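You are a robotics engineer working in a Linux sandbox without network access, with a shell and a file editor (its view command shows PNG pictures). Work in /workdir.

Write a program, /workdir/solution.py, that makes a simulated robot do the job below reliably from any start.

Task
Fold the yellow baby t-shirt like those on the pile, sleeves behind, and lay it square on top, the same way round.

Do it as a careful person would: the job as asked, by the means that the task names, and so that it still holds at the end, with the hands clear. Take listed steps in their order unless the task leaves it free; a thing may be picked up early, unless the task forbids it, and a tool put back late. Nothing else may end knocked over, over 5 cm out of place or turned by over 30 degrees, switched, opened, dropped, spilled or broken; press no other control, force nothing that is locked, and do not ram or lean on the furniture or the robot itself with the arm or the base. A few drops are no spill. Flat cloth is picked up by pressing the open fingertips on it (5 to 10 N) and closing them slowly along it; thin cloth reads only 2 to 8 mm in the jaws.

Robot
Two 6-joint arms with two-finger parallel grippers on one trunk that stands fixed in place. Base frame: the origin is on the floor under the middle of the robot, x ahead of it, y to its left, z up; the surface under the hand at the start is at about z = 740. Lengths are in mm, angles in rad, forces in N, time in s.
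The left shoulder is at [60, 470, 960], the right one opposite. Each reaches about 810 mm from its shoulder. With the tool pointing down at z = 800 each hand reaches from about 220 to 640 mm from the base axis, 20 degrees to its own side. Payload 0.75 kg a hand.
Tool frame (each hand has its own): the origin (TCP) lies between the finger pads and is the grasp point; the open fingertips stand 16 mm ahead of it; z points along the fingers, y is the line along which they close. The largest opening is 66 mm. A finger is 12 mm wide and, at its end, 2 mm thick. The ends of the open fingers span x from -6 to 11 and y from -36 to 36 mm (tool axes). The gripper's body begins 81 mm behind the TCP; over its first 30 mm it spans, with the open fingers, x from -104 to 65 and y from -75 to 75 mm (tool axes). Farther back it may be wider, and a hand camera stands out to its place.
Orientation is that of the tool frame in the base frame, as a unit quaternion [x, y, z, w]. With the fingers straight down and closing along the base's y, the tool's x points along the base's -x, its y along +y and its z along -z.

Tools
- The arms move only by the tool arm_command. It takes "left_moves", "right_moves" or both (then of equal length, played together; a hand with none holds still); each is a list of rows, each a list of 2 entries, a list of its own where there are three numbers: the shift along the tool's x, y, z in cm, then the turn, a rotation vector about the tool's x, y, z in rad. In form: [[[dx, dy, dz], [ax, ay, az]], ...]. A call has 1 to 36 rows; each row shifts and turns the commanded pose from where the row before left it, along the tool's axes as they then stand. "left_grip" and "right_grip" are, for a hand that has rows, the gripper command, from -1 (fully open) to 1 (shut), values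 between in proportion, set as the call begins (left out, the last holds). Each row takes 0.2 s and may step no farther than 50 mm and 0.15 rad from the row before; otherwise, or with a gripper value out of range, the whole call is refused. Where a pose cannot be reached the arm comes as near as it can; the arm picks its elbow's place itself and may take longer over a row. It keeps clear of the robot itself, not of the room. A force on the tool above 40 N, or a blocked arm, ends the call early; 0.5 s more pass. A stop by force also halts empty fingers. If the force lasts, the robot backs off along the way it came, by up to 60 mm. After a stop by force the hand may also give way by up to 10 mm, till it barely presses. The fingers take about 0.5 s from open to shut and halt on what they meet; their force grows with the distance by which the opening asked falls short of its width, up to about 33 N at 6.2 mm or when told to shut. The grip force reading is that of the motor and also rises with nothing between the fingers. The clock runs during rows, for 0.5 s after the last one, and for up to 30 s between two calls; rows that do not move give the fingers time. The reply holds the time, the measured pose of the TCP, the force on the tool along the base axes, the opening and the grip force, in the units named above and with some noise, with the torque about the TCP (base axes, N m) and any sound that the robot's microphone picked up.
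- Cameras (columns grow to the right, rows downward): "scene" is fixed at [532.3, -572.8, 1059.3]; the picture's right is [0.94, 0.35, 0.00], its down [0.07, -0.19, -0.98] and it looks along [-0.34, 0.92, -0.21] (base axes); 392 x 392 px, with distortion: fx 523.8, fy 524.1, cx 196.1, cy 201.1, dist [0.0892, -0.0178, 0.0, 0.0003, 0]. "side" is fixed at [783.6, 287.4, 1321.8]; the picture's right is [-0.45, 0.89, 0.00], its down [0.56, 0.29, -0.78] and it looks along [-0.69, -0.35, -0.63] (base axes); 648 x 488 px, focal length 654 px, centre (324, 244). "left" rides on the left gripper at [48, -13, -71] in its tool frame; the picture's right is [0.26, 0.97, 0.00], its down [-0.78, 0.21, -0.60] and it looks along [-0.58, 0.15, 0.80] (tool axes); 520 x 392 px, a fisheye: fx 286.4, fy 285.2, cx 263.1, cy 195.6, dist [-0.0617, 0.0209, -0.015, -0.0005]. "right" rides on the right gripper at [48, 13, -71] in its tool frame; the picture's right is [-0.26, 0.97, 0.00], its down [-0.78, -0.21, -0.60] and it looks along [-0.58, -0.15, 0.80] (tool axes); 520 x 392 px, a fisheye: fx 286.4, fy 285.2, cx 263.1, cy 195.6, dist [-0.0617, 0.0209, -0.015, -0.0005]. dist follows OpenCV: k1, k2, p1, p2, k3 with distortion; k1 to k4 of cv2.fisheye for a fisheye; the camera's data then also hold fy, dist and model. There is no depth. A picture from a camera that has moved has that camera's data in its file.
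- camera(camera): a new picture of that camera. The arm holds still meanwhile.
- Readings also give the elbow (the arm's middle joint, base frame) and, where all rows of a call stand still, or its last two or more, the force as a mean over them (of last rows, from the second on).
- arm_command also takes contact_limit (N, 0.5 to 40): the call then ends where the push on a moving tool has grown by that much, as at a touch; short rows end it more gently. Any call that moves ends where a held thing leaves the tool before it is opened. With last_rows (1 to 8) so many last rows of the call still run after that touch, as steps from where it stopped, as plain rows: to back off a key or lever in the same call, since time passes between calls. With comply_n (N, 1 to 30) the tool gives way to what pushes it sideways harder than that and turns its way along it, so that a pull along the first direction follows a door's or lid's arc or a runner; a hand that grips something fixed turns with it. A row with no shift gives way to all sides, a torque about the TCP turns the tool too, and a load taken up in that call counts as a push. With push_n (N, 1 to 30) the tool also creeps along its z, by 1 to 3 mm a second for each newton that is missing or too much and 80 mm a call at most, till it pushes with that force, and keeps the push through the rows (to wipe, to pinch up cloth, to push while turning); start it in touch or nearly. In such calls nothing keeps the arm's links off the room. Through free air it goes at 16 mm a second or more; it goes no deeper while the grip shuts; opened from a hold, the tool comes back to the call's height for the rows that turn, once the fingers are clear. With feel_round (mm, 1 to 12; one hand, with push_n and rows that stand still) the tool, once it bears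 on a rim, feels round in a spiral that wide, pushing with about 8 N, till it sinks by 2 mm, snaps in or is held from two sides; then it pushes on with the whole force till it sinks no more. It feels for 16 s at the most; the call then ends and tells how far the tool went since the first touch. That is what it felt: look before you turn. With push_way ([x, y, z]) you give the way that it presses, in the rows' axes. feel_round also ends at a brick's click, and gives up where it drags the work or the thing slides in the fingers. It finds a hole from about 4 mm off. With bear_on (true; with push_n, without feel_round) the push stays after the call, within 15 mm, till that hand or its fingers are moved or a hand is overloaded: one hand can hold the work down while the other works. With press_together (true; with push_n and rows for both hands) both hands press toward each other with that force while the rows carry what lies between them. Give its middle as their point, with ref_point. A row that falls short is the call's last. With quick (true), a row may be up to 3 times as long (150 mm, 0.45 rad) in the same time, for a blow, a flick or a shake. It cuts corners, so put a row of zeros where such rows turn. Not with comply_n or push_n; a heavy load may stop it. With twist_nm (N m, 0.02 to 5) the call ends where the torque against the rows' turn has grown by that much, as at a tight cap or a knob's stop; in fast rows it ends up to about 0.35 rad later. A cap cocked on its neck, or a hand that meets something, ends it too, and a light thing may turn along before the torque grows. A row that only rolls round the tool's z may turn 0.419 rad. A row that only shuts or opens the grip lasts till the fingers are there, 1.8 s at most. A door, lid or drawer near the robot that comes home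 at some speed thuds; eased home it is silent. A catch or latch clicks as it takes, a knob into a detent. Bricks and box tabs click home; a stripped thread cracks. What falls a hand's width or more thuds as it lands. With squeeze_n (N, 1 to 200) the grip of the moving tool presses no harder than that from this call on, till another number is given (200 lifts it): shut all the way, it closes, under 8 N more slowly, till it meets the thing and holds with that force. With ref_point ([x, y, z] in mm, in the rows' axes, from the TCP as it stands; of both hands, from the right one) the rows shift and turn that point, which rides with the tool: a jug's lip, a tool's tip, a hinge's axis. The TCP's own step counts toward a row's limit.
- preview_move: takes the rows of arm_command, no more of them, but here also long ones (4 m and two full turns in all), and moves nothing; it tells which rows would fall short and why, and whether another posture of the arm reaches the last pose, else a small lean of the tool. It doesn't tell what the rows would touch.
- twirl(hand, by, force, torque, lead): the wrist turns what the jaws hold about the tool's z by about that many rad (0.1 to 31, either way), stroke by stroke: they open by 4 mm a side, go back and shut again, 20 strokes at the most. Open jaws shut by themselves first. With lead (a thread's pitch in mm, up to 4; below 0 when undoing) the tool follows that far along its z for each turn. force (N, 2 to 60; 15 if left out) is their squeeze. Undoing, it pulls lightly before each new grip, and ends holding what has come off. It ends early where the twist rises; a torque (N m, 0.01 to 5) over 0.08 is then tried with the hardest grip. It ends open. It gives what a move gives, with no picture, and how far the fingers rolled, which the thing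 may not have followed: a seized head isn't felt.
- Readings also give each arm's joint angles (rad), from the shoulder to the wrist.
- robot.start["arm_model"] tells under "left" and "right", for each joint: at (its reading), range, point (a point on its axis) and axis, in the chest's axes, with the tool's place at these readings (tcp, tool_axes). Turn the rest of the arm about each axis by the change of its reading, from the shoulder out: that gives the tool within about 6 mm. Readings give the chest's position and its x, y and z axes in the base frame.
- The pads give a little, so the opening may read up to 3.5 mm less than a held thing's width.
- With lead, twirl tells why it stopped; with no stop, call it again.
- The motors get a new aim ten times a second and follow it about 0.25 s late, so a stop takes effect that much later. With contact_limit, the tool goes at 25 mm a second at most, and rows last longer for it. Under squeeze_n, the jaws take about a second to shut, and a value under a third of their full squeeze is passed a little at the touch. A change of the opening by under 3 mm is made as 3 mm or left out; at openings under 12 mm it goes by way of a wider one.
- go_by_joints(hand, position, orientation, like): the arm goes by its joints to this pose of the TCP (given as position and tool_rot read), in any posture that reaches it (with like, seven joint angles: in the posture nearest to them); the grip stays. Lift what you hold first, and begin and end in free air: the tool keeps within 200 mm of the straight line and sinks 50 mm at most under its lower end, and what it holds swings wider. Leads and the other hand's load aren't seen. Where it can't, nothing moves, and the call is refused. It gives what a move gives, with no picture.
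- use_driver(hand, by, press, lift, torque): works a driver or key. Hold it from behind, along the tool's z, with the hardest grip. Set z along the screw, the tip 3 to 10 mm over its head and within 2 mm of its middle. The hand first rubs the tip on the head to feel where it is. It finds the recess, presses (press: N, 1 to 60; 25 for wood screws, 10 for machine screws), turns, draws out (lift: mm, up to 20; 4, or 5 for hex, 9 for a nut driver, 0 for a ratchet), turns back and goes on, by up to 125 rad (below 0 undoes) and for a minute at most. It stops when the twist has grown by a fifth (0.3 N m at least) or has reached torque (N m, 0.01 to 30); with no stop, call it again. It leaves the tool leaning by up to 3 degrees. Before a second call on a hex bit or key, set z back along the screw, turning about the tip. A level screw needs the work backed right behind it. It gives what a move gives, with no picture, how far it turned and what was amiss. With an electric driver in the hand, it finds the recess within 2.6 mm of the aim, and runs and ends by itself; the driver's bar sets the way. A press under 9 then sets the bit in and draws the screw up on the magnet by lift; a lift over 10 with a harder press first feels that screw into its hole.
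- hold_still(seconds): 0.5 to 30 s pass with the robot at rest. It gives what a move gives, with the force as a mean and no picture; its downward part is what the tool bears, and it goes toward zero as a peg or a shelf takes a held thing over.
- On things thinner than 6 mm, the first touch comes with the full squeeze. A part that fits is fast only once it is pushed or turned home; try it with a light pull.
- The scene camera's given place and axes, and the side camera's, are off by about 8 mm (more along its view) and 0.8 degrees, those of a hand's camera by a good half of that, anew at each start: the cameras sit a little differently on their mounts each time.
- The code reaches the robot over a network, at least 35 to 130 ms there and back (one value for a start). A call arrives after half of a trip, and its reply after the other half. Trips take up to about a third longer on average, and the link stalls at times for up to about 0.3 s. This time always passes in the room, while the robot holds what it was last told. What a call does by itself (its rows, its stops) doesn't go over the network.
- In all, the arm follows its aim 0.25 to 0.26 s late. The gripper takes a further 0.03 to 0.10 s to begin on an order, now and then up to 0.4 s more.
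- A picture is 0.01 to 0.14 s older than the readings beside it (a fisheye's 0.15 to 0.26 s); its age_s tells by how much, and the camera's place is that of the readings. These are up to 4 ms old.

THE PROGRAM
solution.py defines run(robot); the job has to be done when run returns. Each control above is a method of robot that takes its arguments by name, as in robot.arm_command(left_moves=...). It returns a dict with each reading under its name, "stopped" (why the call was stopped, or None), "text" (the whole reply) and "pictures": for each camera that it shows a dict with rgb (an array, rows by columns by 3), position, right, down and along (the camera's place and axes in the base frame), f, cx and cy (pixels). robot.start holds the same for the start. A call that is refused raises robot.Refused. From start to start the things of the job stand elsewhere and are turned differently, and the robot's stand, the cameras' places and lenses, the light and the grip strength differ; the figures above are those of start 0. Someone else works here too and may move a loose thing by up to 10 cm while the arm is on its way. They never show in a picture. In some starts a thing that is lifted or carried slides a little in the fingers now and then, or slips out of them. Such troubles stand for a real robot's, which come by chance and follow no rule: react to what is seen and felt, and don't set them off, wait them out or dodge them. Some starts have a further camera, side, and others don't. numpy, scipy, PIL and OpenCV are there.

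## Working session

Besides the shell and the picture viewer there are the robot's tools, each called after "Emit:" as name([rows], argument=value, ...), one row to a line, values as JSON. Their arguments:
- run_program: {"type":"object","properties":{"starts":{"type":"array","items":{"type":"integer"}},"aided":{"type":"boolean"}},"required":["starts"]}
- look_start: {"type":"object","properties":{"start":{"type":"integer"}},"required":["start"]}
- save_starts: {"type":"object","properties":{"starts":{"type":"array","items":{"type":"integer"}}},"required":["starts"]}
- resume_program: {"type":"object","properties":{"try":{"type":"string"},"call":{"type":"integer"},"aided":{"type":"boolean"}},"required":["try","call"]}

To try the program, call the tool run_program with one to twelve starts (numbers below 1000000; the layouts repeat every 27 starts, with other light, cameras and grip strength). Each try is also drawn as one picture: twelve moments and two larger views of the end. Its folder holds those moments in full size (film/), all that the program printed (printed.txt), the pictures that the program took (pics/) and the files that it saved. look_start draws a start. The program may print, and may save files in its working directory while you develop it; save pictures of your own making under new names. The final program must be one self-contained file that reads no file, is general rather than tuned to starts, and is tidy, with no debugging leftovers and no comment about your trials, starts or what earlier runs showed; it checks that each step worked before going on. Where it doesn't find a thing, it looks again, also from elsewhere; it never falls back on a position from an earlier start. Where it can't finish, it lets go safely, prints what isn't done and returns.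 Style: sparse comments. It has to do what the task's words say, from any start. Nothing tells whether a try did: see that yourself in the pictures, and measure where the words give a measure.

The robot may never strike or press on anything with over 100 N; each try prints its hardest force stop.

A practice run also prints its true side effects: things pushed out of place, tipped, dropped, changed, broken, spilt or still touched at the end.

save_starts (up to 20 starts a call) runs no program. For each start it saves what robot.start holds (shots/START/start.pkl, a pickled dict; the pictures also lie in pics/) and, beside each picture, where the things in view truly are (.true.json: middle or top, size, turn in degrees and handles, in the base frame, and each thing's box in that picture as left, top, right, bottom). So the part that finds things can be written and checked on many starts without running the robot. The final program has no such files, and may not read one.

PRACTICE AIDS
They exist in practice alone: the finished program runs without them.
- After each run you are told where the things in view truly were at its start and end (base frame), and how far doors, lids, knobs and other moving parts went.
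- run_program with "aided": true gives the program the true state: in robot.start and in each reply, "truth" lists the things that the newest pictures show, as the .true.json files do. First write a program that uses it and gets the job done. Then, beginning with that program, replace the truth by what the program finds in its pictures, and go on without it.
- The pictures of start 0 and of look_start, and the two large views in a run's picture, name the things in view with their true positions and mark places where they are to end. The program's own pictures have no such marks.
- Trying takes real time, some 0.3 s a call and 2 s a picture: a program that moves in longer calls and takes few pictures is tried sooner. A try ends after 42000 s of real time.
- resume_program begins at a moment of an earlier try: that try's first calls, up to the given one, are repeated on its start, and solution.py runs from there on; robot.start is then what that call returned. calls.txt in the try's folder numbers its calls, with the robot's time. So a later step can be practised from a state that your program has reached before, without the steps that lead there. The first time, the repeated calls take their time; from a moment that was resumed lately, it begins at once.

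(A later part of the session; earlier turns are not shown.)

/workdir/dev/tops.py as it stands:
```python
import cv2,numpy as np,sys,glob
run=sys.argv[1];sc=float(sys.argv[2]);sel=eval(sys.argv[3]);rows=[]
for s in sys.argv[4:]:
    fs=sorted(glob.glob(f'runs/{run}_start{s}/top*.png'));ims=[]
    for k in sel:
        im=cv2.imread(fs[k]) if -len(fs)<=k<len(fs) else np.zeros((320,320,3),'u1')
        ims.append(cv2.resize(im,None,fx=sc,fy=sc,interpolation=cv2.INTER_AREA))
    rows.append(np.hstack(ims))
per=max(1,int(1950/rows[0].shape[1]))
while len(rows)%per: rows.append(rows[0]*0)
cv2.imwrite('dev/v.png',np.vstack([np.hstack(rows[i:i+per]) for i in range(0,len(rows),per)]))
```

View /workdir/dev/v.png

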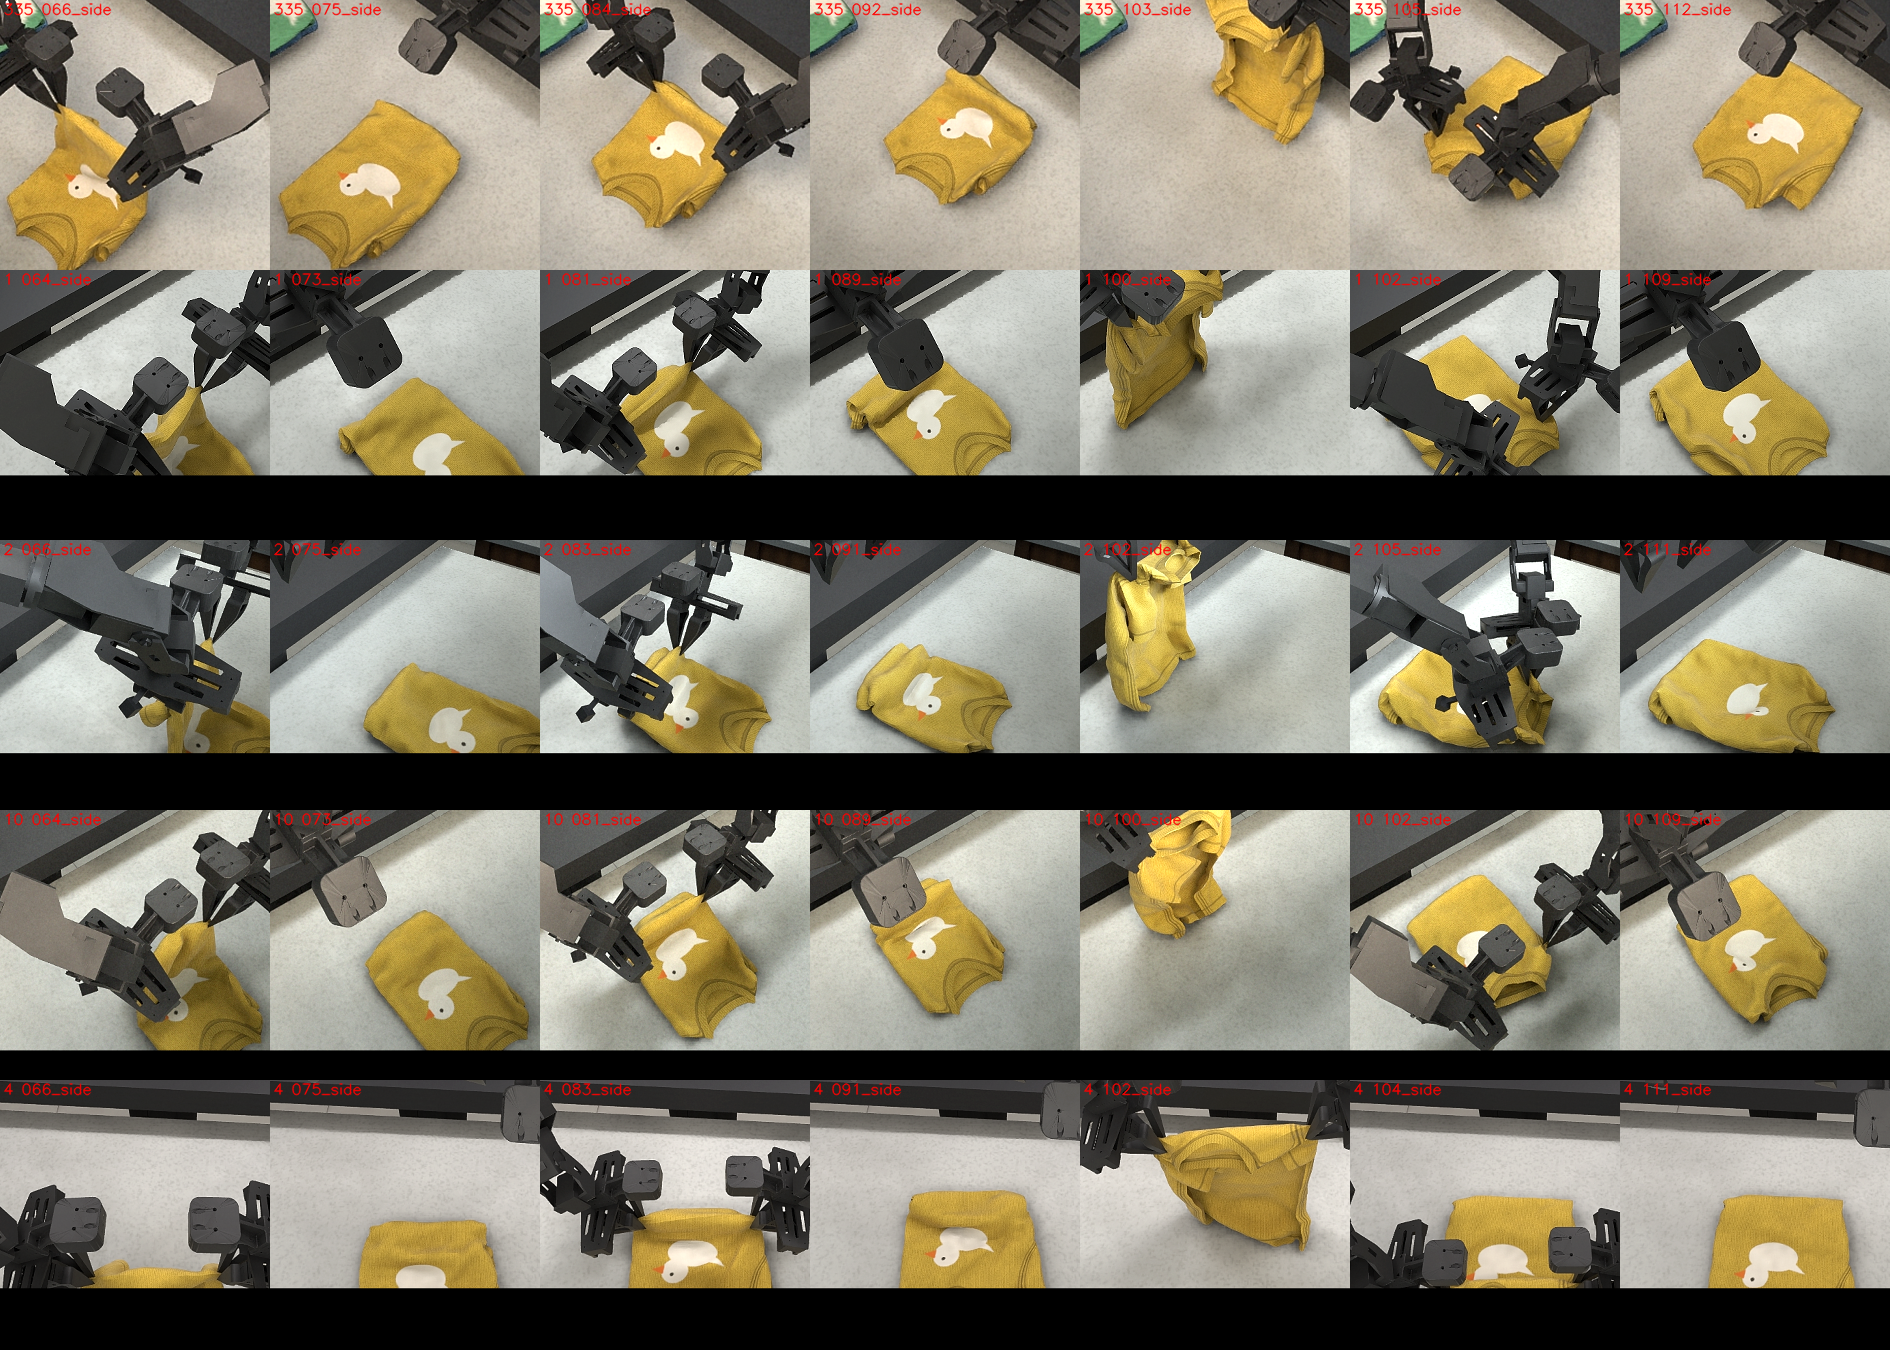

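```bash
cd /workdir; python3 dev/tops.py 015 0.95 "(-6,-5,-4)" 0 7 13 19 24 281; for s in 0 1 2 4 7 10 13 19 24 281 335; do echo $s $(grep -B200 '^## side2' runs/015_start$s/log.txt | grep -E '^## (bite|side)' | tail -4 | cut -c4-); done; grep -B14 '^## side2' runs/015_start13/log.txt | cut -c1-170;  grep -B14 '^## side2' runs/015_start10/log.txt | cut -c1-170
```

```text
0 bite r:[4.3 [4.0 1.6 -6.0]] l:[4.1 [-2.5 0.54 -7.7]] side1 0.68 <276 -41 5.6> [91 87 83 87 85] bite l:[5.1 [2.9 -4.7 -7.8]] r:[3.8 [-4.4 0.60 -7.8]] side2 [[101 107 107 109 117] [87 77 63 57 53]]
1 bite r:[4.9 [3.6 2.4 5.1]] l:[5.1 [-0.46 -2.1 -3.8]] side1 0.63 <290 -33 4.5> [82 81 81 83 81] bite l:[4.3 [3.5 -3.4 -1.1]] r:[4.6 [-0.21 -0.65 4.4]] side2 [[99 105 111 111 103] [77 63 65 67 63]]
2 bite r:[4.4 [6.0 2.5 4.6]] l:[3.9 [-1.6 -1.3 0.04]] side1 0.72 <280 -44 5.3> [67 69 73 77 77] bite l:[4.9 [4.5 -4.3 1.0]] r:[3.1 [2.4 -2.8 2.4]] side2 [[103 111 113 111 101] [47 49 55 59 59]]
4 bite r:[5.0 [4.4 2.2 4.8]] l:[5.0 [-0.32 2.3 -4.5]] side1 0.77 <292 -2 1.1> [79 77 85 87 91] bite l:[3.1 [6.1 -1.3 -3.2]] r:[5.3 [0.37 -0.49 2.3]] side2 [[113 125 131 139 137] [61 59 61 61 59]]
7 bite r:[2.9 [3.8 4.8 5.7]] l:[4.7 [-2.7 2.1 -2.1]] side1 0.72 <283 -9 1.9> [71 73 79 85 85] bite l:[3.7 [2.6 -2.4 -0.27]] r:[3.7 [4.6 -1.0 2.4]] side2 [[103 109 115 119 109] [51 53 57 63 65]]
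10 bite r:[4.4 [6.0 4.9 3.2]] l:[5.3 [-0.08 1.3 -4.1]] side1 0.70 <277 -20 3.0> [63 63 67 69 67] bite l:[4.8 [4.2 -6.4 -0.05]] r:[4.6 [0.64 -2.9 3.3]] side2 [[101 109 115 117 119] [37 39 43 47 49]]
13 bite r:[4.2 [5.5 1.8 3.0]] l:[4.4 [-0.71 -0.15 -6.5]] side1 0.82 <287 -35 5.1> [77 77 85 87 87] bite l:[3.6 [1.8 -5.5 -5.7]] r:[5.0 [0.47 -1.3 -0.30]] side2 [[123 135 137 137 105] [61 63 61 59 59]]
19 bite r:[4.8 [4.6 4.4 -0.20]] l:[4.2 [4.7 -0.99 -1.2]] side1 0.78 <287 -24 1.7> [69 79 85 87 77] bite l:[4.2 [5.3 -3.9 0.07]] r:[3.6 [-1.9 -1.2 -2.3]] side2 [[113 111 109 113 117] [55 59 67 73 63]]
24 bite r:[4.3 [7.5 3.9 -1.7]] l:[4.9 [-6.1 -2.9 -10]] side1 0.77 <292 -15 0.3> [87 83 85 87 79] bite l:[4.2 [5.5 -4.3 -7.8]] r:[3.9 [-2.3 -2.9 -6.0]] side2 [[119 127 133 131 109] [80 65 71 67 59]]
281 bite r:[4.2 [6.2 3.6 -4.8]] l:[3.7 [0.68 4.9 -5.6]] side1 0.70 <289 -22 1.1> [73 77 83 81 85] bite l:[4.5 [6.4 -0.42 -1.9]] r:[4.8 [-1.6 -0.66 -6.9]] side2 [[97 107 111 109 97] [57 63 67 71 71]]
335 bite r:[3.2 [4.4 1.3 -0.65]] l:[4.8 [0.06 5.5 -11]] side1 0.76 <287 -14 2.0> [81 81 87 87 89] bite l:[4.4 [1.3 -0.07 -7.6]] r:[3.2 [-1.2 -1.3 -4.0]] side2 [[103 115 121 121 101] [69 65 65 65 61]]
   T {'centre': [462.0, -414.0, 750.0], 'yaw': -103.0}
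t=50.5 n10  | l [577  75 752] e[-10  -2   0] 0.7 F[-7  6  1] op 42.0 | r [313  46 756] e[9 1 4] 0.6 F[1 2 1] op 42.0
t=51.4 n1  | l [587  75 750] e[ 0 -1  0] 0.4 F[-8  7  2] op 42.0 | r [303  44 747] e[ 0 -1 -3] 0.4 F[2 6 0] op 42.0
t=53.5 n8 push | l [591  70 733] e[  4  -7 -17] 0.6 F[-9  7  7] op 42.0 | r [304  46 739] e[  0   1 -11] 1.3 F[ 1  2 10] op 42.0
t=59.1 n1  | l [592  69 734] e[ 5 -8 13] 0.8 F[-4  2  5] op 3.6 | r [306  47 740] e[ 2  2 12] 1.9 F[ 1 -1  8] op 5.0
## bite l:[3.6 [1.8 -5.5 -5.7]] r:[5.0 [0.47 -1.3 -0.30]]
t=61.6 n9  | l [596 -36 877] e[ -3  -5 -18] 2.5 F[ 4 -7 -3] op 3.4 | r [311 -59 849] e[-4 -4 -6] 0.9 F[ 5  6 -2] op 4.2
   T {'centre': [480.0, -56.0, 803.0], 'own_corners': [[299.0, -52.0, 829.0], [304.0, -69.0, 742.0], [553.0, -40.0, 741.0], [588.0, -21.0, 791.0]], 'neck': [635.0, -45.0,
   T {'centre': [467.0, -398.0, 770.0], 'yaw': -100.0}
   T {'centre': [462.0, -414.0, 750.0], 'yaw': -103.0}
t=64.8 n13  | l [590  80 754] e[ 1 -9  8] 0.8 F[-2  0  2] op 3.4 | r [304  56 748] e[ 0 -7  2] 0.9 F[-2 -7  2] op 4.2
t=65.8 n1  | l [591  85 750] e[ 2 -4  4] 0.6 F[-5  3  1] op 30.4 | r [300  58 748] e[-4 -5  2] 0.7 F[-2 -5  1] op 30.2
t=66.8 n2  | l [588 104 800] e[  0   0 -15] 1.8 F[ 1  0 -3] op 30.4 | r [297  69 799] e[ -6 -10 -16] 2.0 F[ 1  2 -2] op 30.2
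t=68.9 n8  | l [ 347  132 1025] e[ 7  2 -5] 1.2 F[ 0  0 -2] op 65.9 | r [ 330 -132 1021] e[-10  -2  -9] 1.2 F[ 0  0 -2] op 65.9
## side2 [[123 135 137 137 105] [61 63 61 59 59]]
   T {'centre': [438.0, -453.0, 770.0], 'yaw': -79.0}
   T {'centre': [438.0, -456.0, 750.0], 'yaw': -81.0}
t=49.5 n10  | l [570  82 752] e[-11   2   0] 0.8 F[-7  7  1] op 42.0 | r [304  61 757] e[8 2 5] 0.8 F[0 0 2] op 41.8
t=50.3 n1  | l [579  77 750] e[-2 -3  0] 0.7 F[-9  6  2] op 42.0 | r [299  55 744] e[ 3 -4 -6] 1.0 F[5 8 1] op 41.8
t=52.5 n8 push | l [587  73 739] e[  6  -7 -11] 0.9 F[-8  8  7] op 42.0 | r [299  59 743] e[ 2  0 -7] 1.2 F[ 4  5 10] op 41.6
t=58.0 n1  | l [588  72 740] e[ 7 -9 13] 1.0 F[-8  7  7] op 4.8 | r [299  60 743] e[ 2  1 12] 1.3 F[-1 -2  8] op 4.6
## bite l:[4.8 [4.2 -6.4 -0.05]] r:[4.6 [0.64 -2.9 3.3]]
t=60.5 n9  | l [591 -31 879] e[  2  -4 -16] 1.7 F[  8 -10  -2] op 4.6 | r [303 -46 851] e[-1 -4 -4] 1.0 F[ 4  6 -1] op 4.0
   T {'centre': [467.0, -37.0, 801.0], 'own_corners': [[294.0, -34.0, 805.0], [292.0, -37.0, 742.0], [542.0, 44.0, 741.0], [575.0, -6.0, 777.0]], 'neck': [622.0, -34.0, 8
   T {'centre': [438.0, -453.0, 770.0], 'yaw': -79.0}
t=63.9 n13  | l [586  83 752] e[  3 -10   6] 0.6 F[ 2 -1  1] op 4.4 | r [297  72 752] e[ 0 -6  6] 0.7 F[-2 -9  4] op 4.2
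t=64.9 n1  | l [588  86 751] e[ 5 -7  5] 0.7 F[ 0 -1  2] op 30.6 | r [296  75 752] e[-1 -2  6] 0.6 F[1 2 1] op 30.1
t=65.8 n2  | l [588 104 803] e[  6  -4 -12] 0.5 F[ 8 -8 -2] op 30.6 | r [292  86 804] e[ -4  -6 -11] 1.8 F[ 3  6 -2] op 30.1
t=68.3 n8  | l [ 349  131 1024] e[ 9  1 -6] 0.9 F[ 1  0 -3] op 65.6 | r [ 337 -133 1023] e[-3 -3 -7] 1.4 F[-2 -1 -3] op 66.0
## side2 [[101 109 115 117 119] [37 39 43 47 49]]
```

View /workdir/dev/v.png

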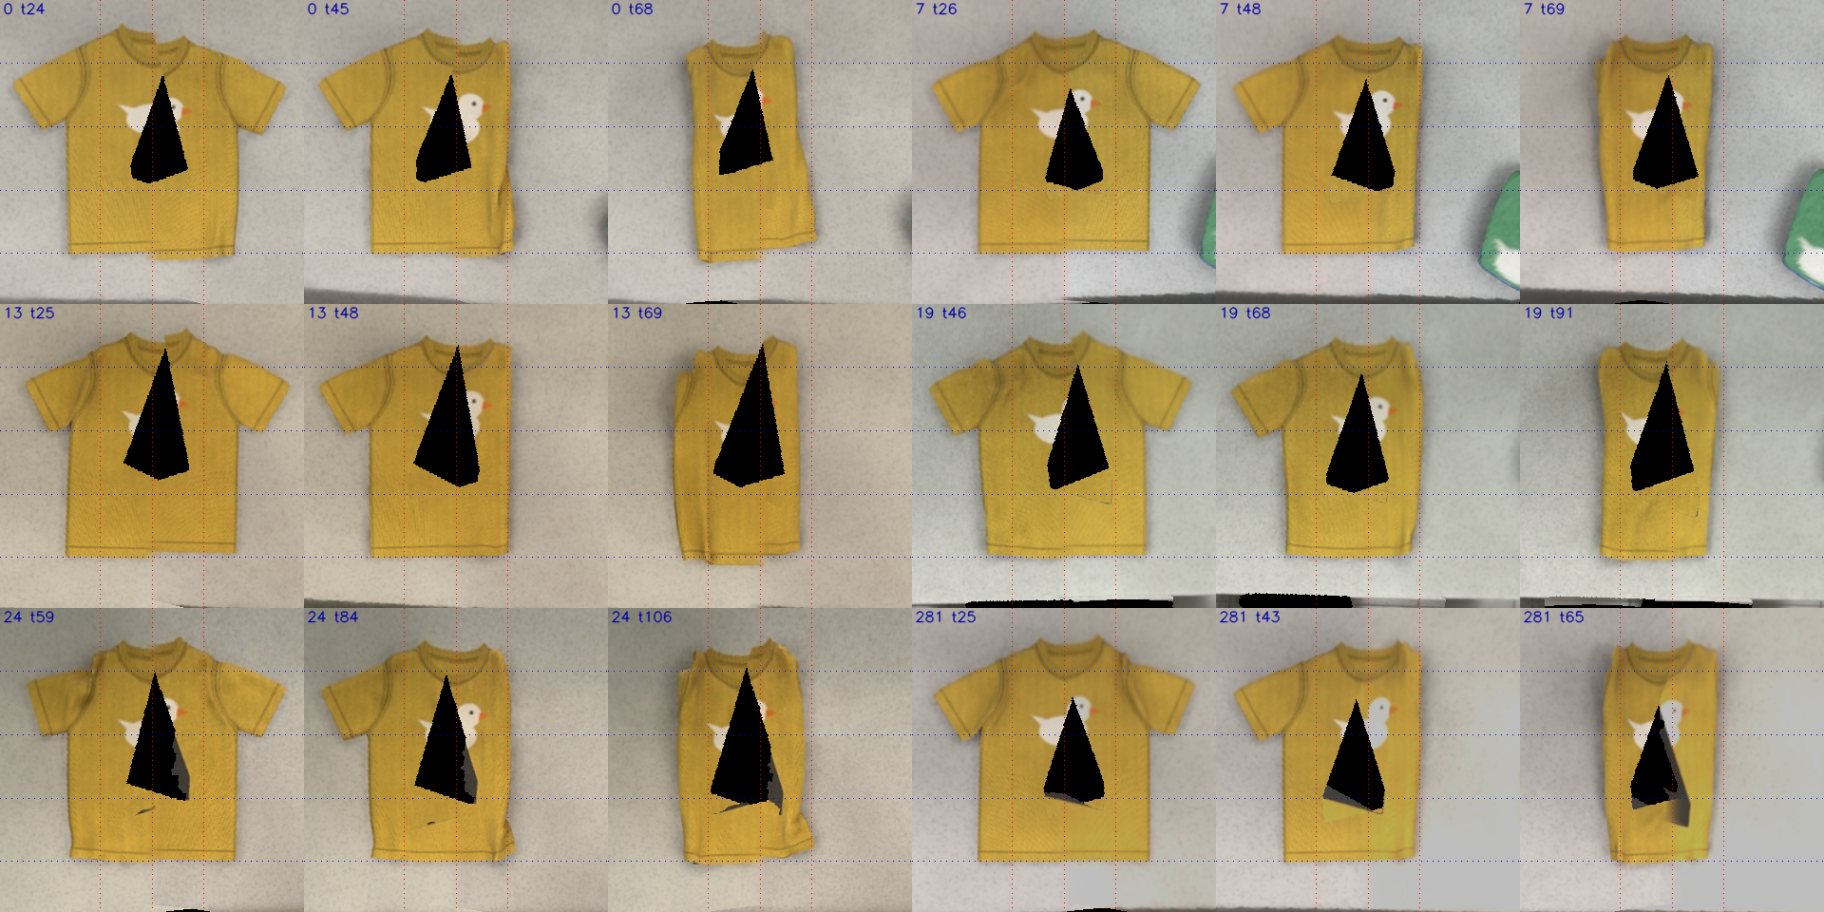

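```bash
cd /workdir; ls; ls src dev runs 2>/dev/null | head -100; cat src/a_core.py
```

```text
dev
pics
runs
shots
solution.py
src
start0
dev:
base5.py
base6.py
base8.py
c1.py
c2.py
c3.py
c4.py
c5.py
c6.py
c7.py
cal.pkl
cal2.pkl
cal3.pkl
crop.py
e1.py
e2.py
e3.py
e4.py
e5.py
e6.py
e7.py
e8.py
e9.py
f1.py
geo.py
hook.py
lay.py
lib.py
m.py
m1.png
m2.png
m3.png
mk.py
mk2.py
mock.py
mont.py
pts.npy
t1.py
tops.py
tv.py
v.png
v1.py
v2.png
v3.png
vis.py

runs:
002_start1
004_start0
006_start335
006_start470
007_start335
007_start470
008_start335
009_start200
009_start281
009_start335
009_start470
010_start200
010_start281
010_start335
010_start470
011_start200
011_start281
011_start335
011_start470
011_start497
011_start551
012_start173
012_start200
012_start281
012_start335
012_start443
012_start470
012_start497
012_start551
013_start200
013_start281
013_start335
013_start470
013_start497
014_start13
014_start2
014_start200
014_start26
014_start281
014_start335
014_start4
014_start470
015_start0
015_start1
015_start10
015_start13
015_start19
015_start2
015_start21
015_start24
015_start281
015_start335
"""Folds the baby t-shirt with its sleeves behind and lays it on the pile."""
import cv2
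import numpy as np
from scipy.spatial.transform import Rotation as Rot

TABLE = 740.0
HANDS = ("left", "right")
SIDE = {"left": 1, "right": -1}
TIP = np.array([0, 0, 16.0])
UP = np.array([0, 0, 1.0])
STILL = [[0, 0, 0], [0, 0, 0]]
WRIST_REACH = 572.0


class Unfinished(Exception):
    pass


class Frame:
    """A place on the table: u runs from hem to collar, v to the left, z up."""

    def __init__(self, x, y, heading):
        self.origin = np.array([x, y], float)
        self.heading = float(heading)
        c, s = np.cos(np.radians(heading)), np.sin(np.radians(heading))
        self.axes = np.array([[c, s], [-s, c]])

    def __call__(self, u, v, z=0.0):
        return np.append(self.origin + np.array([u, v]) @ self.axes, TABLE + z)

    def local(self, points):
        return (np.asarray(points)[..., :2] - self.origin) @ self.axes.T

    def moved(self, u, v, turn=0.0):
        return Frame(*self(u, v)[:2], self.heading + turn)

    def toward(self, other, share):
        return Frame(*(self.origin + share * (other.origin - self.origin)),
                     self.heading + share * wrap(other.heading - self.heading))

    def apart(self, other):
        return np.linalg.norm(self.origin - other.origin), abs(wrap(self.heading - other.heading))


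def wrap(degrees):
    return (degrees + 180) % 360 - 180


def pointing(yaw=0.0, pitch=0.0, roll=0.0):
    """Fingers down, closing across yaw; pitch tips them forward, roll to the left."""
    return Rot.from_euler("ZYX", [yaw, -pitch, roll], degrees=True) * Rot.from_quat([0, 1, 0, 0])


# ---------------------------------------------------------------- arms

class Arm:
    """Kinematics of one arm, with the errors of its joint readings and camera mount."""

    def __init__(self, hand, start):
        model, chest = start["arm_model"][hand], np.array(start["chest position"])
        self.used = [j for j, axis in enumerate(model["axis"]) if any(axis)]
        axes = np.array(model["axis"])[self.used]
        self.axes = axes / np.linalg.norm(axes, axis=1, keepdims=True)
        self.points = np.array(model["point"])[self.used] + chest
        self.zero = np.array(model["at"])[self.used]
        self.tool = Rot.from_matrix(np.array(model["tool_axes"]).T).as_matrix()
        self.fingertips = model["tcp"] + chest + self.tool @ TIP
        self.shoulder = self.points[1]
        self.wrist_length = np.linalg.norm(self.fingertips - self.points[4])
        self.error = np.zeros(12)

    @property
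    def offset(self):
        return self.error[:6]

    def chain(self, q):
        """Fingertip place, tool axes, and each joint's axis and point."""
        turn, shift, axes, points = np.eye(3), np.zeros(3), [], []
        steps = Rot.from_rotvec(self.axes * (q - self.zero)[:, None]).as_matrix()
        for axis, point, step in zip(self.axes, self.points, steps):
            axes.append(turn @ axis)
            points.append(turn @ point + shift)
            shift = shift + turn @ (point - step @ point)
            turn = turn @ step
        return turn @ self.fingertips + shift, turn @ self.tool, np.array(axes), np.array(points)

    def pose(self, q):
        place, tool = self.chain(q)[:2]
        return place, Rot.from_matrix(tool)

    def solve(self, place, rot, q):
        for _ in range(30):
            at, tool, axes, points = self.chain(q)
            miss = np.r_[place - at, 200 * Rot.from_matrix(rot.as_matrix() @ tool.T).as_rotvec()]
            if np.abs(miss).max() < 0.05:
                break
            jac = np.c_[np.cross(axes, at - points), 200 * axes].T
            step = np.linalg.solve(jac.T @ jac + 25 * np.eye(6), jac.T @ miss)
            q = q + step / max(1, np.abs(step).max() / 0.3)
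        return q

    def radius(self, place):
        return np.linalg.norm((place - self.shoulder)[:2])

    def leaned(self, place, rot):
        """The pose with the least lean of the tool that the arm can reach."""
        out = (place - self.shoulder) / self.radius(place)
        leans = Rot.from_rotvec(np.radians(np.arange(0, 70, 0.2))[:, None] * [out[1], -out[0], 0]) * rot
        wrists = place - leans.apply([0, 0, self.wrist_length]) - self.shoulder
        spans = np.linalg.norm(wrists, axis=1)
        best = int(np.argmax(spans <= max(WRIST_REACH, spans.min())))
        return place - wrists[best] * max(0, 1 - WRIST_REACH / spans[best]), leans[best]


class Hands:
    """Moves both fingertips through poses given in true coordinates."""

    def __init__(self, robot):
        self.robot, self.now = robot, robot.start
        self.arms = {h: Arm(h, robot.start) for h in HANDS}
        self.sent = {h: self.joints(h) for h in HANDS}

    def joints(self, hand):
        return np.array(self.now[hand + "_joint angles"])[self.arms[hand].used]

    def tip(self, hand):
        return self.arms[hand].pose(self.joints(hand) + self.arms[hand].offset)

    def aim(self, hand):
        return self.arms[hand].pose(self.sent[hand] + self.arms[hand].offset)

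    def opening(self, hand):
        return self.now[hand + "_opening"]

    def command(self, rows, opening=None, **options):
        for hand in rows:
            options[hand + "_moves"] = rows[hand]
            if opening is not None:
                options[hand + "_grip"] = float(np.clip(1 - opening / 33, -1, 1))
        self.now = self.robot.arm_command(**options)
        for hand in rows:
            if self.now["stopped"] or hand + " hand out of reach" in self.now["text"]:
                self.sent[hand] = self.joints(hand)
        return not self.now["stopped"]

    def line(self, hand, q, start, goal, count):
        """Joint readings and rows along a straight line; None if a row is too long."""
        arm, turn = self.arms[hand], (start[1].inv() * goal[1]).as_rotvec()
        joints, rows, (place, rot) = [], [], arm.pose(q)
        for share in np.arange(1, count + 1) / count:
            pose = arm.leaned(start[0] + share * (goal[0] - start[0]), start[1] * Rot.from_rotvec(share * turn))
            q = arm.solve(*pose, q + arm.offset) - arm.offset
            next_place, next_rot = arm.pose(q)
            shift = rot.inv().apply(next_place - next_rot.apply(TIP) - place) + TIP
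            twist = (rot.inv() * next_rot).as_rotvec()
            if np.linalg.norm(shift) > 49 or np.linalg.norm(twist) > 0.145:
                return None
            joints.append(q)
            rows.append([(shift / 10).tolist(), twist.tolist()])
            place, rot = next_place, next_rot
        return joints, rows

    def go(self, *stops, step=45, opening=None):
        """Each stop maps hands to poses. False if the robot stopped on the way."""
        last = {h: self.aim(h) for h in stops[0]}
        joints, rows = {h: [self.sent[h]] for h in last}, {h: [] for h in last}
        for stop in stops:
            count = max(int(np.linalg.norm(stop[h][0] - last[h][0]) / step) for h in stop) + 1
            while True:
                lines = {h: self.line(h, joints[h][-1], last[h], stop[h], count) for h in stop}
                if all(lines.values()):
                    break
                count += 1 + count // 6
                if count > 100:
                    raise Unfinished("a move is out of the arms' reach")
            for h in stop:
                joints[h] += lines[h][0]
                rows[h] += lines[h][1]
            last = stop
        for first in range(0, len(next(iter(rows.values()))), 36):
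            for h in rows:
                self.sent[h] = joints[h][:first + 37][-1]
            if not self.command({h: rows[h][first:first + 36] for h in rows}, opening):
                return False
        return True

    def settle(self, poses):
        """Takes out the level error that the soft joints leave."""
        for hand in poses:
            arm, (place, rot) = self.arms[hand], self.aim(hand)
            place[:2] = self.tip(hand)[0][:2]
            self.sent[hand] = arm.solve(place, rot, self.sent[hand] + arm.offset) - arm.offset
        self.go(poses)

    def grip(self, hands, opening):
        self.command({h: [STILL] for h in hands}, opening)

    def press(self, hands, force):
        way = np.mean([self.aim(h)[1].inv().apply(-UP) for h in hands], axis=0)
        for count in (8, 4, 4, 4):
            self.command({h: [STILL] * count for h in hands}, push_n=force, push_way=way.tolist())
            if all(self.now[h + "_wrist_force"][2] > 0.75 * force for h in hands):
                break
        for hand in hands:
            arm, (place, rot) = self.arms[hand], self.aim(hand)
            place[2] = self.tip(hand)[0][2] - 12
            self.sent[hand] = arm.solve(place, rot, self.sent[hand] + arm.offset) - arm.offset

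    def rise(self, hands, height, opening=None):
        self.go({h: (self.aim(h)[0] * [1, 1, 0] + UP * (TABLE + height), self.aim(h)[1]) for h in hands},
                opening=opening)

    def shoot(self, hands=HANDS):
        return [Shot(self.arms[h], self.joints(h), self.robot.camera(camera=h)["pictures"][h]) for h in hands]


# ---------------------------------------------------------------- seeing

def mirrored(half):
    half = np.array(half, float)
    return np.vstack([half[:-1], half[::-1] * [1, -1]])


# Outlines in mm: the open shirt from the middle of its hem, a folded one from its centre.
SHIRT = mirrored([(0, 0), (0, 135), (208, 135.5), (192, 173), (266, 218), (300, 166), (327, 115),
                  (341, 81), (349, 62), (362, 47), (352, 25), (349, 0)])


class Shot:
    """A hand camera's picture, sorted into yellow cloth, green cloth and bare table."""

    def __init__(self, arm, q, picture):
        self.arm, self.q, self.picture = arm, q, picture
        image = cv2.GaussianBlur(picture["rgb"].astype("f4"), (0, 0), 0.7) + 1
        high = image.max(2)
        grey = (image.min(2) > 0.6 * high) & (high > 0.45 * np.percentile(high, 90))
        if np.sum(grey & (high < 252)) > 2000:
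            grey &= high < 252
        r, g, b = np.moveaxis(image / (np.median(image[grey], axis=0) if grey.any() else 200), 2, 0)
        self.light = np.maximum(np.maximum(r, g), b).astype("f4")
        self.tint = {"yellow": ((np.minimum(r, 1.15 * g) - b) / self.light).astype("f4"),
                     "green": (1.8 * np.minimum(g - r, 1.5 * (g - b)) / self.light).astype("f4")}
        box = np.ones((3, 3), "u1")
        dark = cv2.morphologyEx((self.light < 0.36).astype("u1"), cv2.MORPH_OPEN, box)
        self.hidden = cv2.dilate(dark, box, iterations=3) > 0
        self.hidden[:3] = self.hidden[-3:] = self.hidden[:, :3] = self.hidden[:, -3:] = True
        self.cloth = {name: cv2.morphologyEx(((tint > 0.3) & (self.light > 0.36)).astype("u1"), cv2.MORPH_OPEN, box)
                      for name, tint in self.tint.items()}
        angle = np.linspace(0, 1.15, 200)
        self.lens = angle, angle * np.polyval(np.r_[picture["dist"][::-1], 1], angle ** 2)

    def camera(self):
        """True place and axes of the camera."""
        read_place, read_tool = self.arm.chain(self.q)[:2]
        place, tool = self.arm.chain(self.q + self.arm.offset)[:2]
        turn = tool @ read_tool.T
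        axes = turn @ np.array([self.picture[k] for k in ("right", "down", "along")]).T
        place = place + turn @ (self.picture["position"] - read_place) + axes @ self.arm.error[9:]
        return place, axes @ Rot.from_rotvec(self.arm.error[6:9]).as_matrix()

    def sample(self, layer, points, outside=0):
        place, axes = self.camera()
        x, y, z = np.moveaxis((points - place) @ axes, -1, 0)
        radius = np.hypot(x, y) + 1e-9
        scale = np.interp(np.arctan2(radius, z), *self.lens, right=99) / radius
        p = self.picture
        return cv2.remap(layer, (p["cx"] + p["f"] * scale * x).astype("f4"), (p["cy"] + p["fy"] * scale * y).astype("f4"),
                         cv2.INTER_LINEAR, borderValue=outside)

    def rim(self, colour):
        """Rays, in camera axes, through the cloth's edge where it borders on something bright."""
        loops = cv2.findContours(self.cloth[colour], cv2.RETR_EXTERNAL, cv2.CHAIN_APPROX_NONE)[0]
        spots = np.vstack([c[:, 0] for c in loops if cv2.contourArea(c) > 900] + [np.zeros((0, 2), int)])
        spots = spots[~self.hidden[spots[:, 1], spots[:, 0]]][::4]
        if not len(spots):
            return np.zeros((0, 3))
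        tint = self.tint[colour]
        inward = np.stack([cv2.Sobel(tint, -1, *d, ksize=5)[spots[:, 1], spots[:, 0]] for d in ((1, 0), (0, 1))], 1)
        inward /= np.linalg.norm(inward, axis=1, keepdims=True) + 1e-9

        def across(layer, offsets):
            at = (spots[:, None] + inward[:, None] * np.array(offsets)[:, None]).astype("f4")
            return cv2.remap(layer, at[..., 0], at[..., 1], cv2.INTER_LINEAR)

        rise = np.clip(np.diff(across(tint, np.linspace(-3, 3, 13))), 0, None) ** 2
        edge = spots + inward * (rise @ np.linspace(-2.75, 2.75, 12) / (rise.sum(1) + 1e-9))[:, None]
        edge = edge[across(self.light, [-3, -5]).min(1) > 0.6 * across(self.light, [4, 6]).mean(1)]
        p = self.picture
        flat = (edge - [p["cx"], p["cy"]]) / [p["f"], p["fy"]]
        radius = np.linalg.norm(flat, axis=1) + 1e-9
        angle = np.interp(radius, *self.lens[::-1])
        return np.c_[flat * (np.sin(angle) / radius)[:, None], np.cos(angle)]

    def ground(self, rays, height):
        """Where the rays meet a level plane, and how far that is from the camera."""
        place, axes = self.camera()
        rays = rays @ axes.T
        rays = rays[rays[:, 2] < -0.25]
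        distance = (TABLE + height - place[2]) / rays[:, 2]
        return place + rays * distance[:, None], distance


def nearest(points, outline):
    """For each point its offset from the outline, and the outline's normal there."""
    edges = np.diff(outline, axis=0)
    offsets = points[:, None] - outline[:-1]
    offsets -= np.clip((offsets * edges).sum(2) / (edges * edges).sum(1), 0, 1)[..., None] * edges
    best = (offsets ** 2).sum(2).argmin(1)
    normals = edges[best][:, ::-1] * [-1, 1]
    return offsets[np.arange(len(points)), best], normals / np.linalg.norm(normals, axis=1, keepdims=True)


def top_view(shots, colour, frame, height, u, v):
    """Over a grid in the frame: how many shots see that cloth, and how many something else."""
    grid = np.stack(np.meshgrid(u, v, indexing="ij"), -1) @ frame.axes + frame.origin
    grid = np.dstack([grid, np.full(grid.shape[:2], TABLE + height)])
    cloth = sum(s.sample(s.cloth[colour] * ~s.hidden, grid) for s in shots)
    other = sum(s.sample(((s.cloth[colour] == 0) & ~s.hidden & (s.light > 0.5)).astype("u1"), grid) for s in shots)
    return cloth, other


def search(shots, colour, outline, height, headings):
    """The rough place of an outline anywhere on the table, or None."""
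    cell, size = 6, int(np.abs(outline).max() / 6) + 6
    x, y = np.arange(0, 900, cell), np.arange(-750, 600, cell)
    cloth, other = top_view(shots, colour, Frame(0, 0, 0), height, x, y)
    votes = np.pad((cloth / (cloth + other + 1e-6) - 0.4 * other / (cloth + other + 1e-6)).astype("f4"), size)
    best, found = 0.3, None
    for heading in headings:
        shape = np.zeros((2 * size + 1,) * 2, "f4")
        cv2.fillPoly(shape, [np.int32(np.round(outline @ Frame(0, 0, heading).axes / cell))[:, ::-1] + size], 1)
        _, score, _, (j, i) = cv2.minMaxLoc(cv2.matchTemplate(votes, shape / shape.sum(), cv2.TM_CCORR))
        if score > best:
            best, found = score, Frame(x[i], y[j], heading)
    return found


def match(shots, colour, outline, height, frame, keep=lambda uv: np.ones(len(uv), bool)):
    """Fits an outline to the edges seen. Gives its frame and the share of edge that agrees."""
    points = np.vstack([s.ground(s.rim(colour), height)[0] for s in shots])
    for scale in (25, 18, 12, 8, 6, 4, 4):
        uv = frame.local(points)
        uv = uv[keep(uv)]
        if len(uv) < 15:
            return frame, 0.0
        offsets, normals = nearest(uv, outline)
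        weights = 1 / (1 + (offsets ** 2).sum(1) / scale ** 2) ** 2
        jac = np.c_[normals, np.radians(uv[:, 0] * normals[:, 1] - uv[:, 1] * normals[:, 0])]
        frame = frame.moved(*np.linalg.solve(jac.T @ (jac * weights[:, None]) + np.diag([0.5, 0.5, 3]),
                                             jac.T @ (weights * (offsets * normals).sum(1))))
    return frame, float(np.mean(np.linalg.norm(offsets, axis=1) < 6))


def calibrate(arms, shots, frame):
    """Fits both arms' errors and the open shirt's frame to its outline in all shots."""
    spread = np.r_[np.radians([1.2, 1.2, 1.5, 3, 2.5, 3, 0.4, 0.4, 0.4]), 3, 3, 6]
    rims = [s.rim("yellow") for s in shots]
    for arm in arms:
        arm.error = np.zeros(12)
    for scale in (50, 40, 30, 25, 20, 15, 12, 9, 7, 5, 4, 3, 3):
        normal, slope, agree = np.zeros((27, 27)), np.zeros(27), []
        for shot, rays in zip(shots, rims):
            arm, first = shot.arm, 12 * arms.index(shot.arm)
            own = slice(first, first + 12)
            place, axes = shot.camera()
            tip, _, joint_axes, joint_points = arm.chain(shot.q + arm.offset)
            points, distance = shot.ground(rays, 2)
            offsets, normals = nearest(frame.local(points), SHIRT)
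            level, sight = normals @ frame.axes, points - place
            push = np.c_[level, -(level * sight[:, :2]).sum(1) / sight[:, 2]]
            arm_of = points[:, :2] - frame.origin
            jac = np.zeros((len(points), 27))
            jac[:, own] = np.c_[np.einsum("njk,nk->nj", np.cross(joint_axes, points[:, None] - joint_points), push),
                                np.cross(sight, push) @ axes, push @ axes]
            jac[:, 24:] = -np.c_[normals, np.radians(arm_of[:, 0] * level[:, 1] - arm_of[:, 1] * level[:, 0])]
            misfit = np.linalg.norm(offsets, axis=1) * 350 / distance
            weights = 0.3 / scale * (350 / distance) ** 2 / (1 + (misfit / scale) ** 2) ** 2
            normal += jac.T @ (jac * weights[:, None])
            slope += jac.T @ (weights * (offsets * normals).sum(1))
            # The fingertips themselves lie within some millimetres of their reading.
            tip_jac = np.c_[np.cross(joint_axes, tip - joint_points).T, np.zeros((3, 6))]
            prior = (tip_jac.T @ tip_jac / 4.0 ** 2 + np.diag(spread ** -2)) * 2 / len(shots)
            normal[own, own] += prior
            slope[own] += prior @ arm.error
            if len(points) > 40:
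                agree.append(np.mean(misfit < 4))
        step = -np.linalg.solve(normal + 1e-6 * np.eye(27), slope)
        for i, arm in enumerate(arms):
            arm.error = arm.error + step[12 * i:12 * i + 12]
        frame = frame.moved(*step[24:])
    return frame, min(agree) if len(agree) >= 4 else 0.0
```

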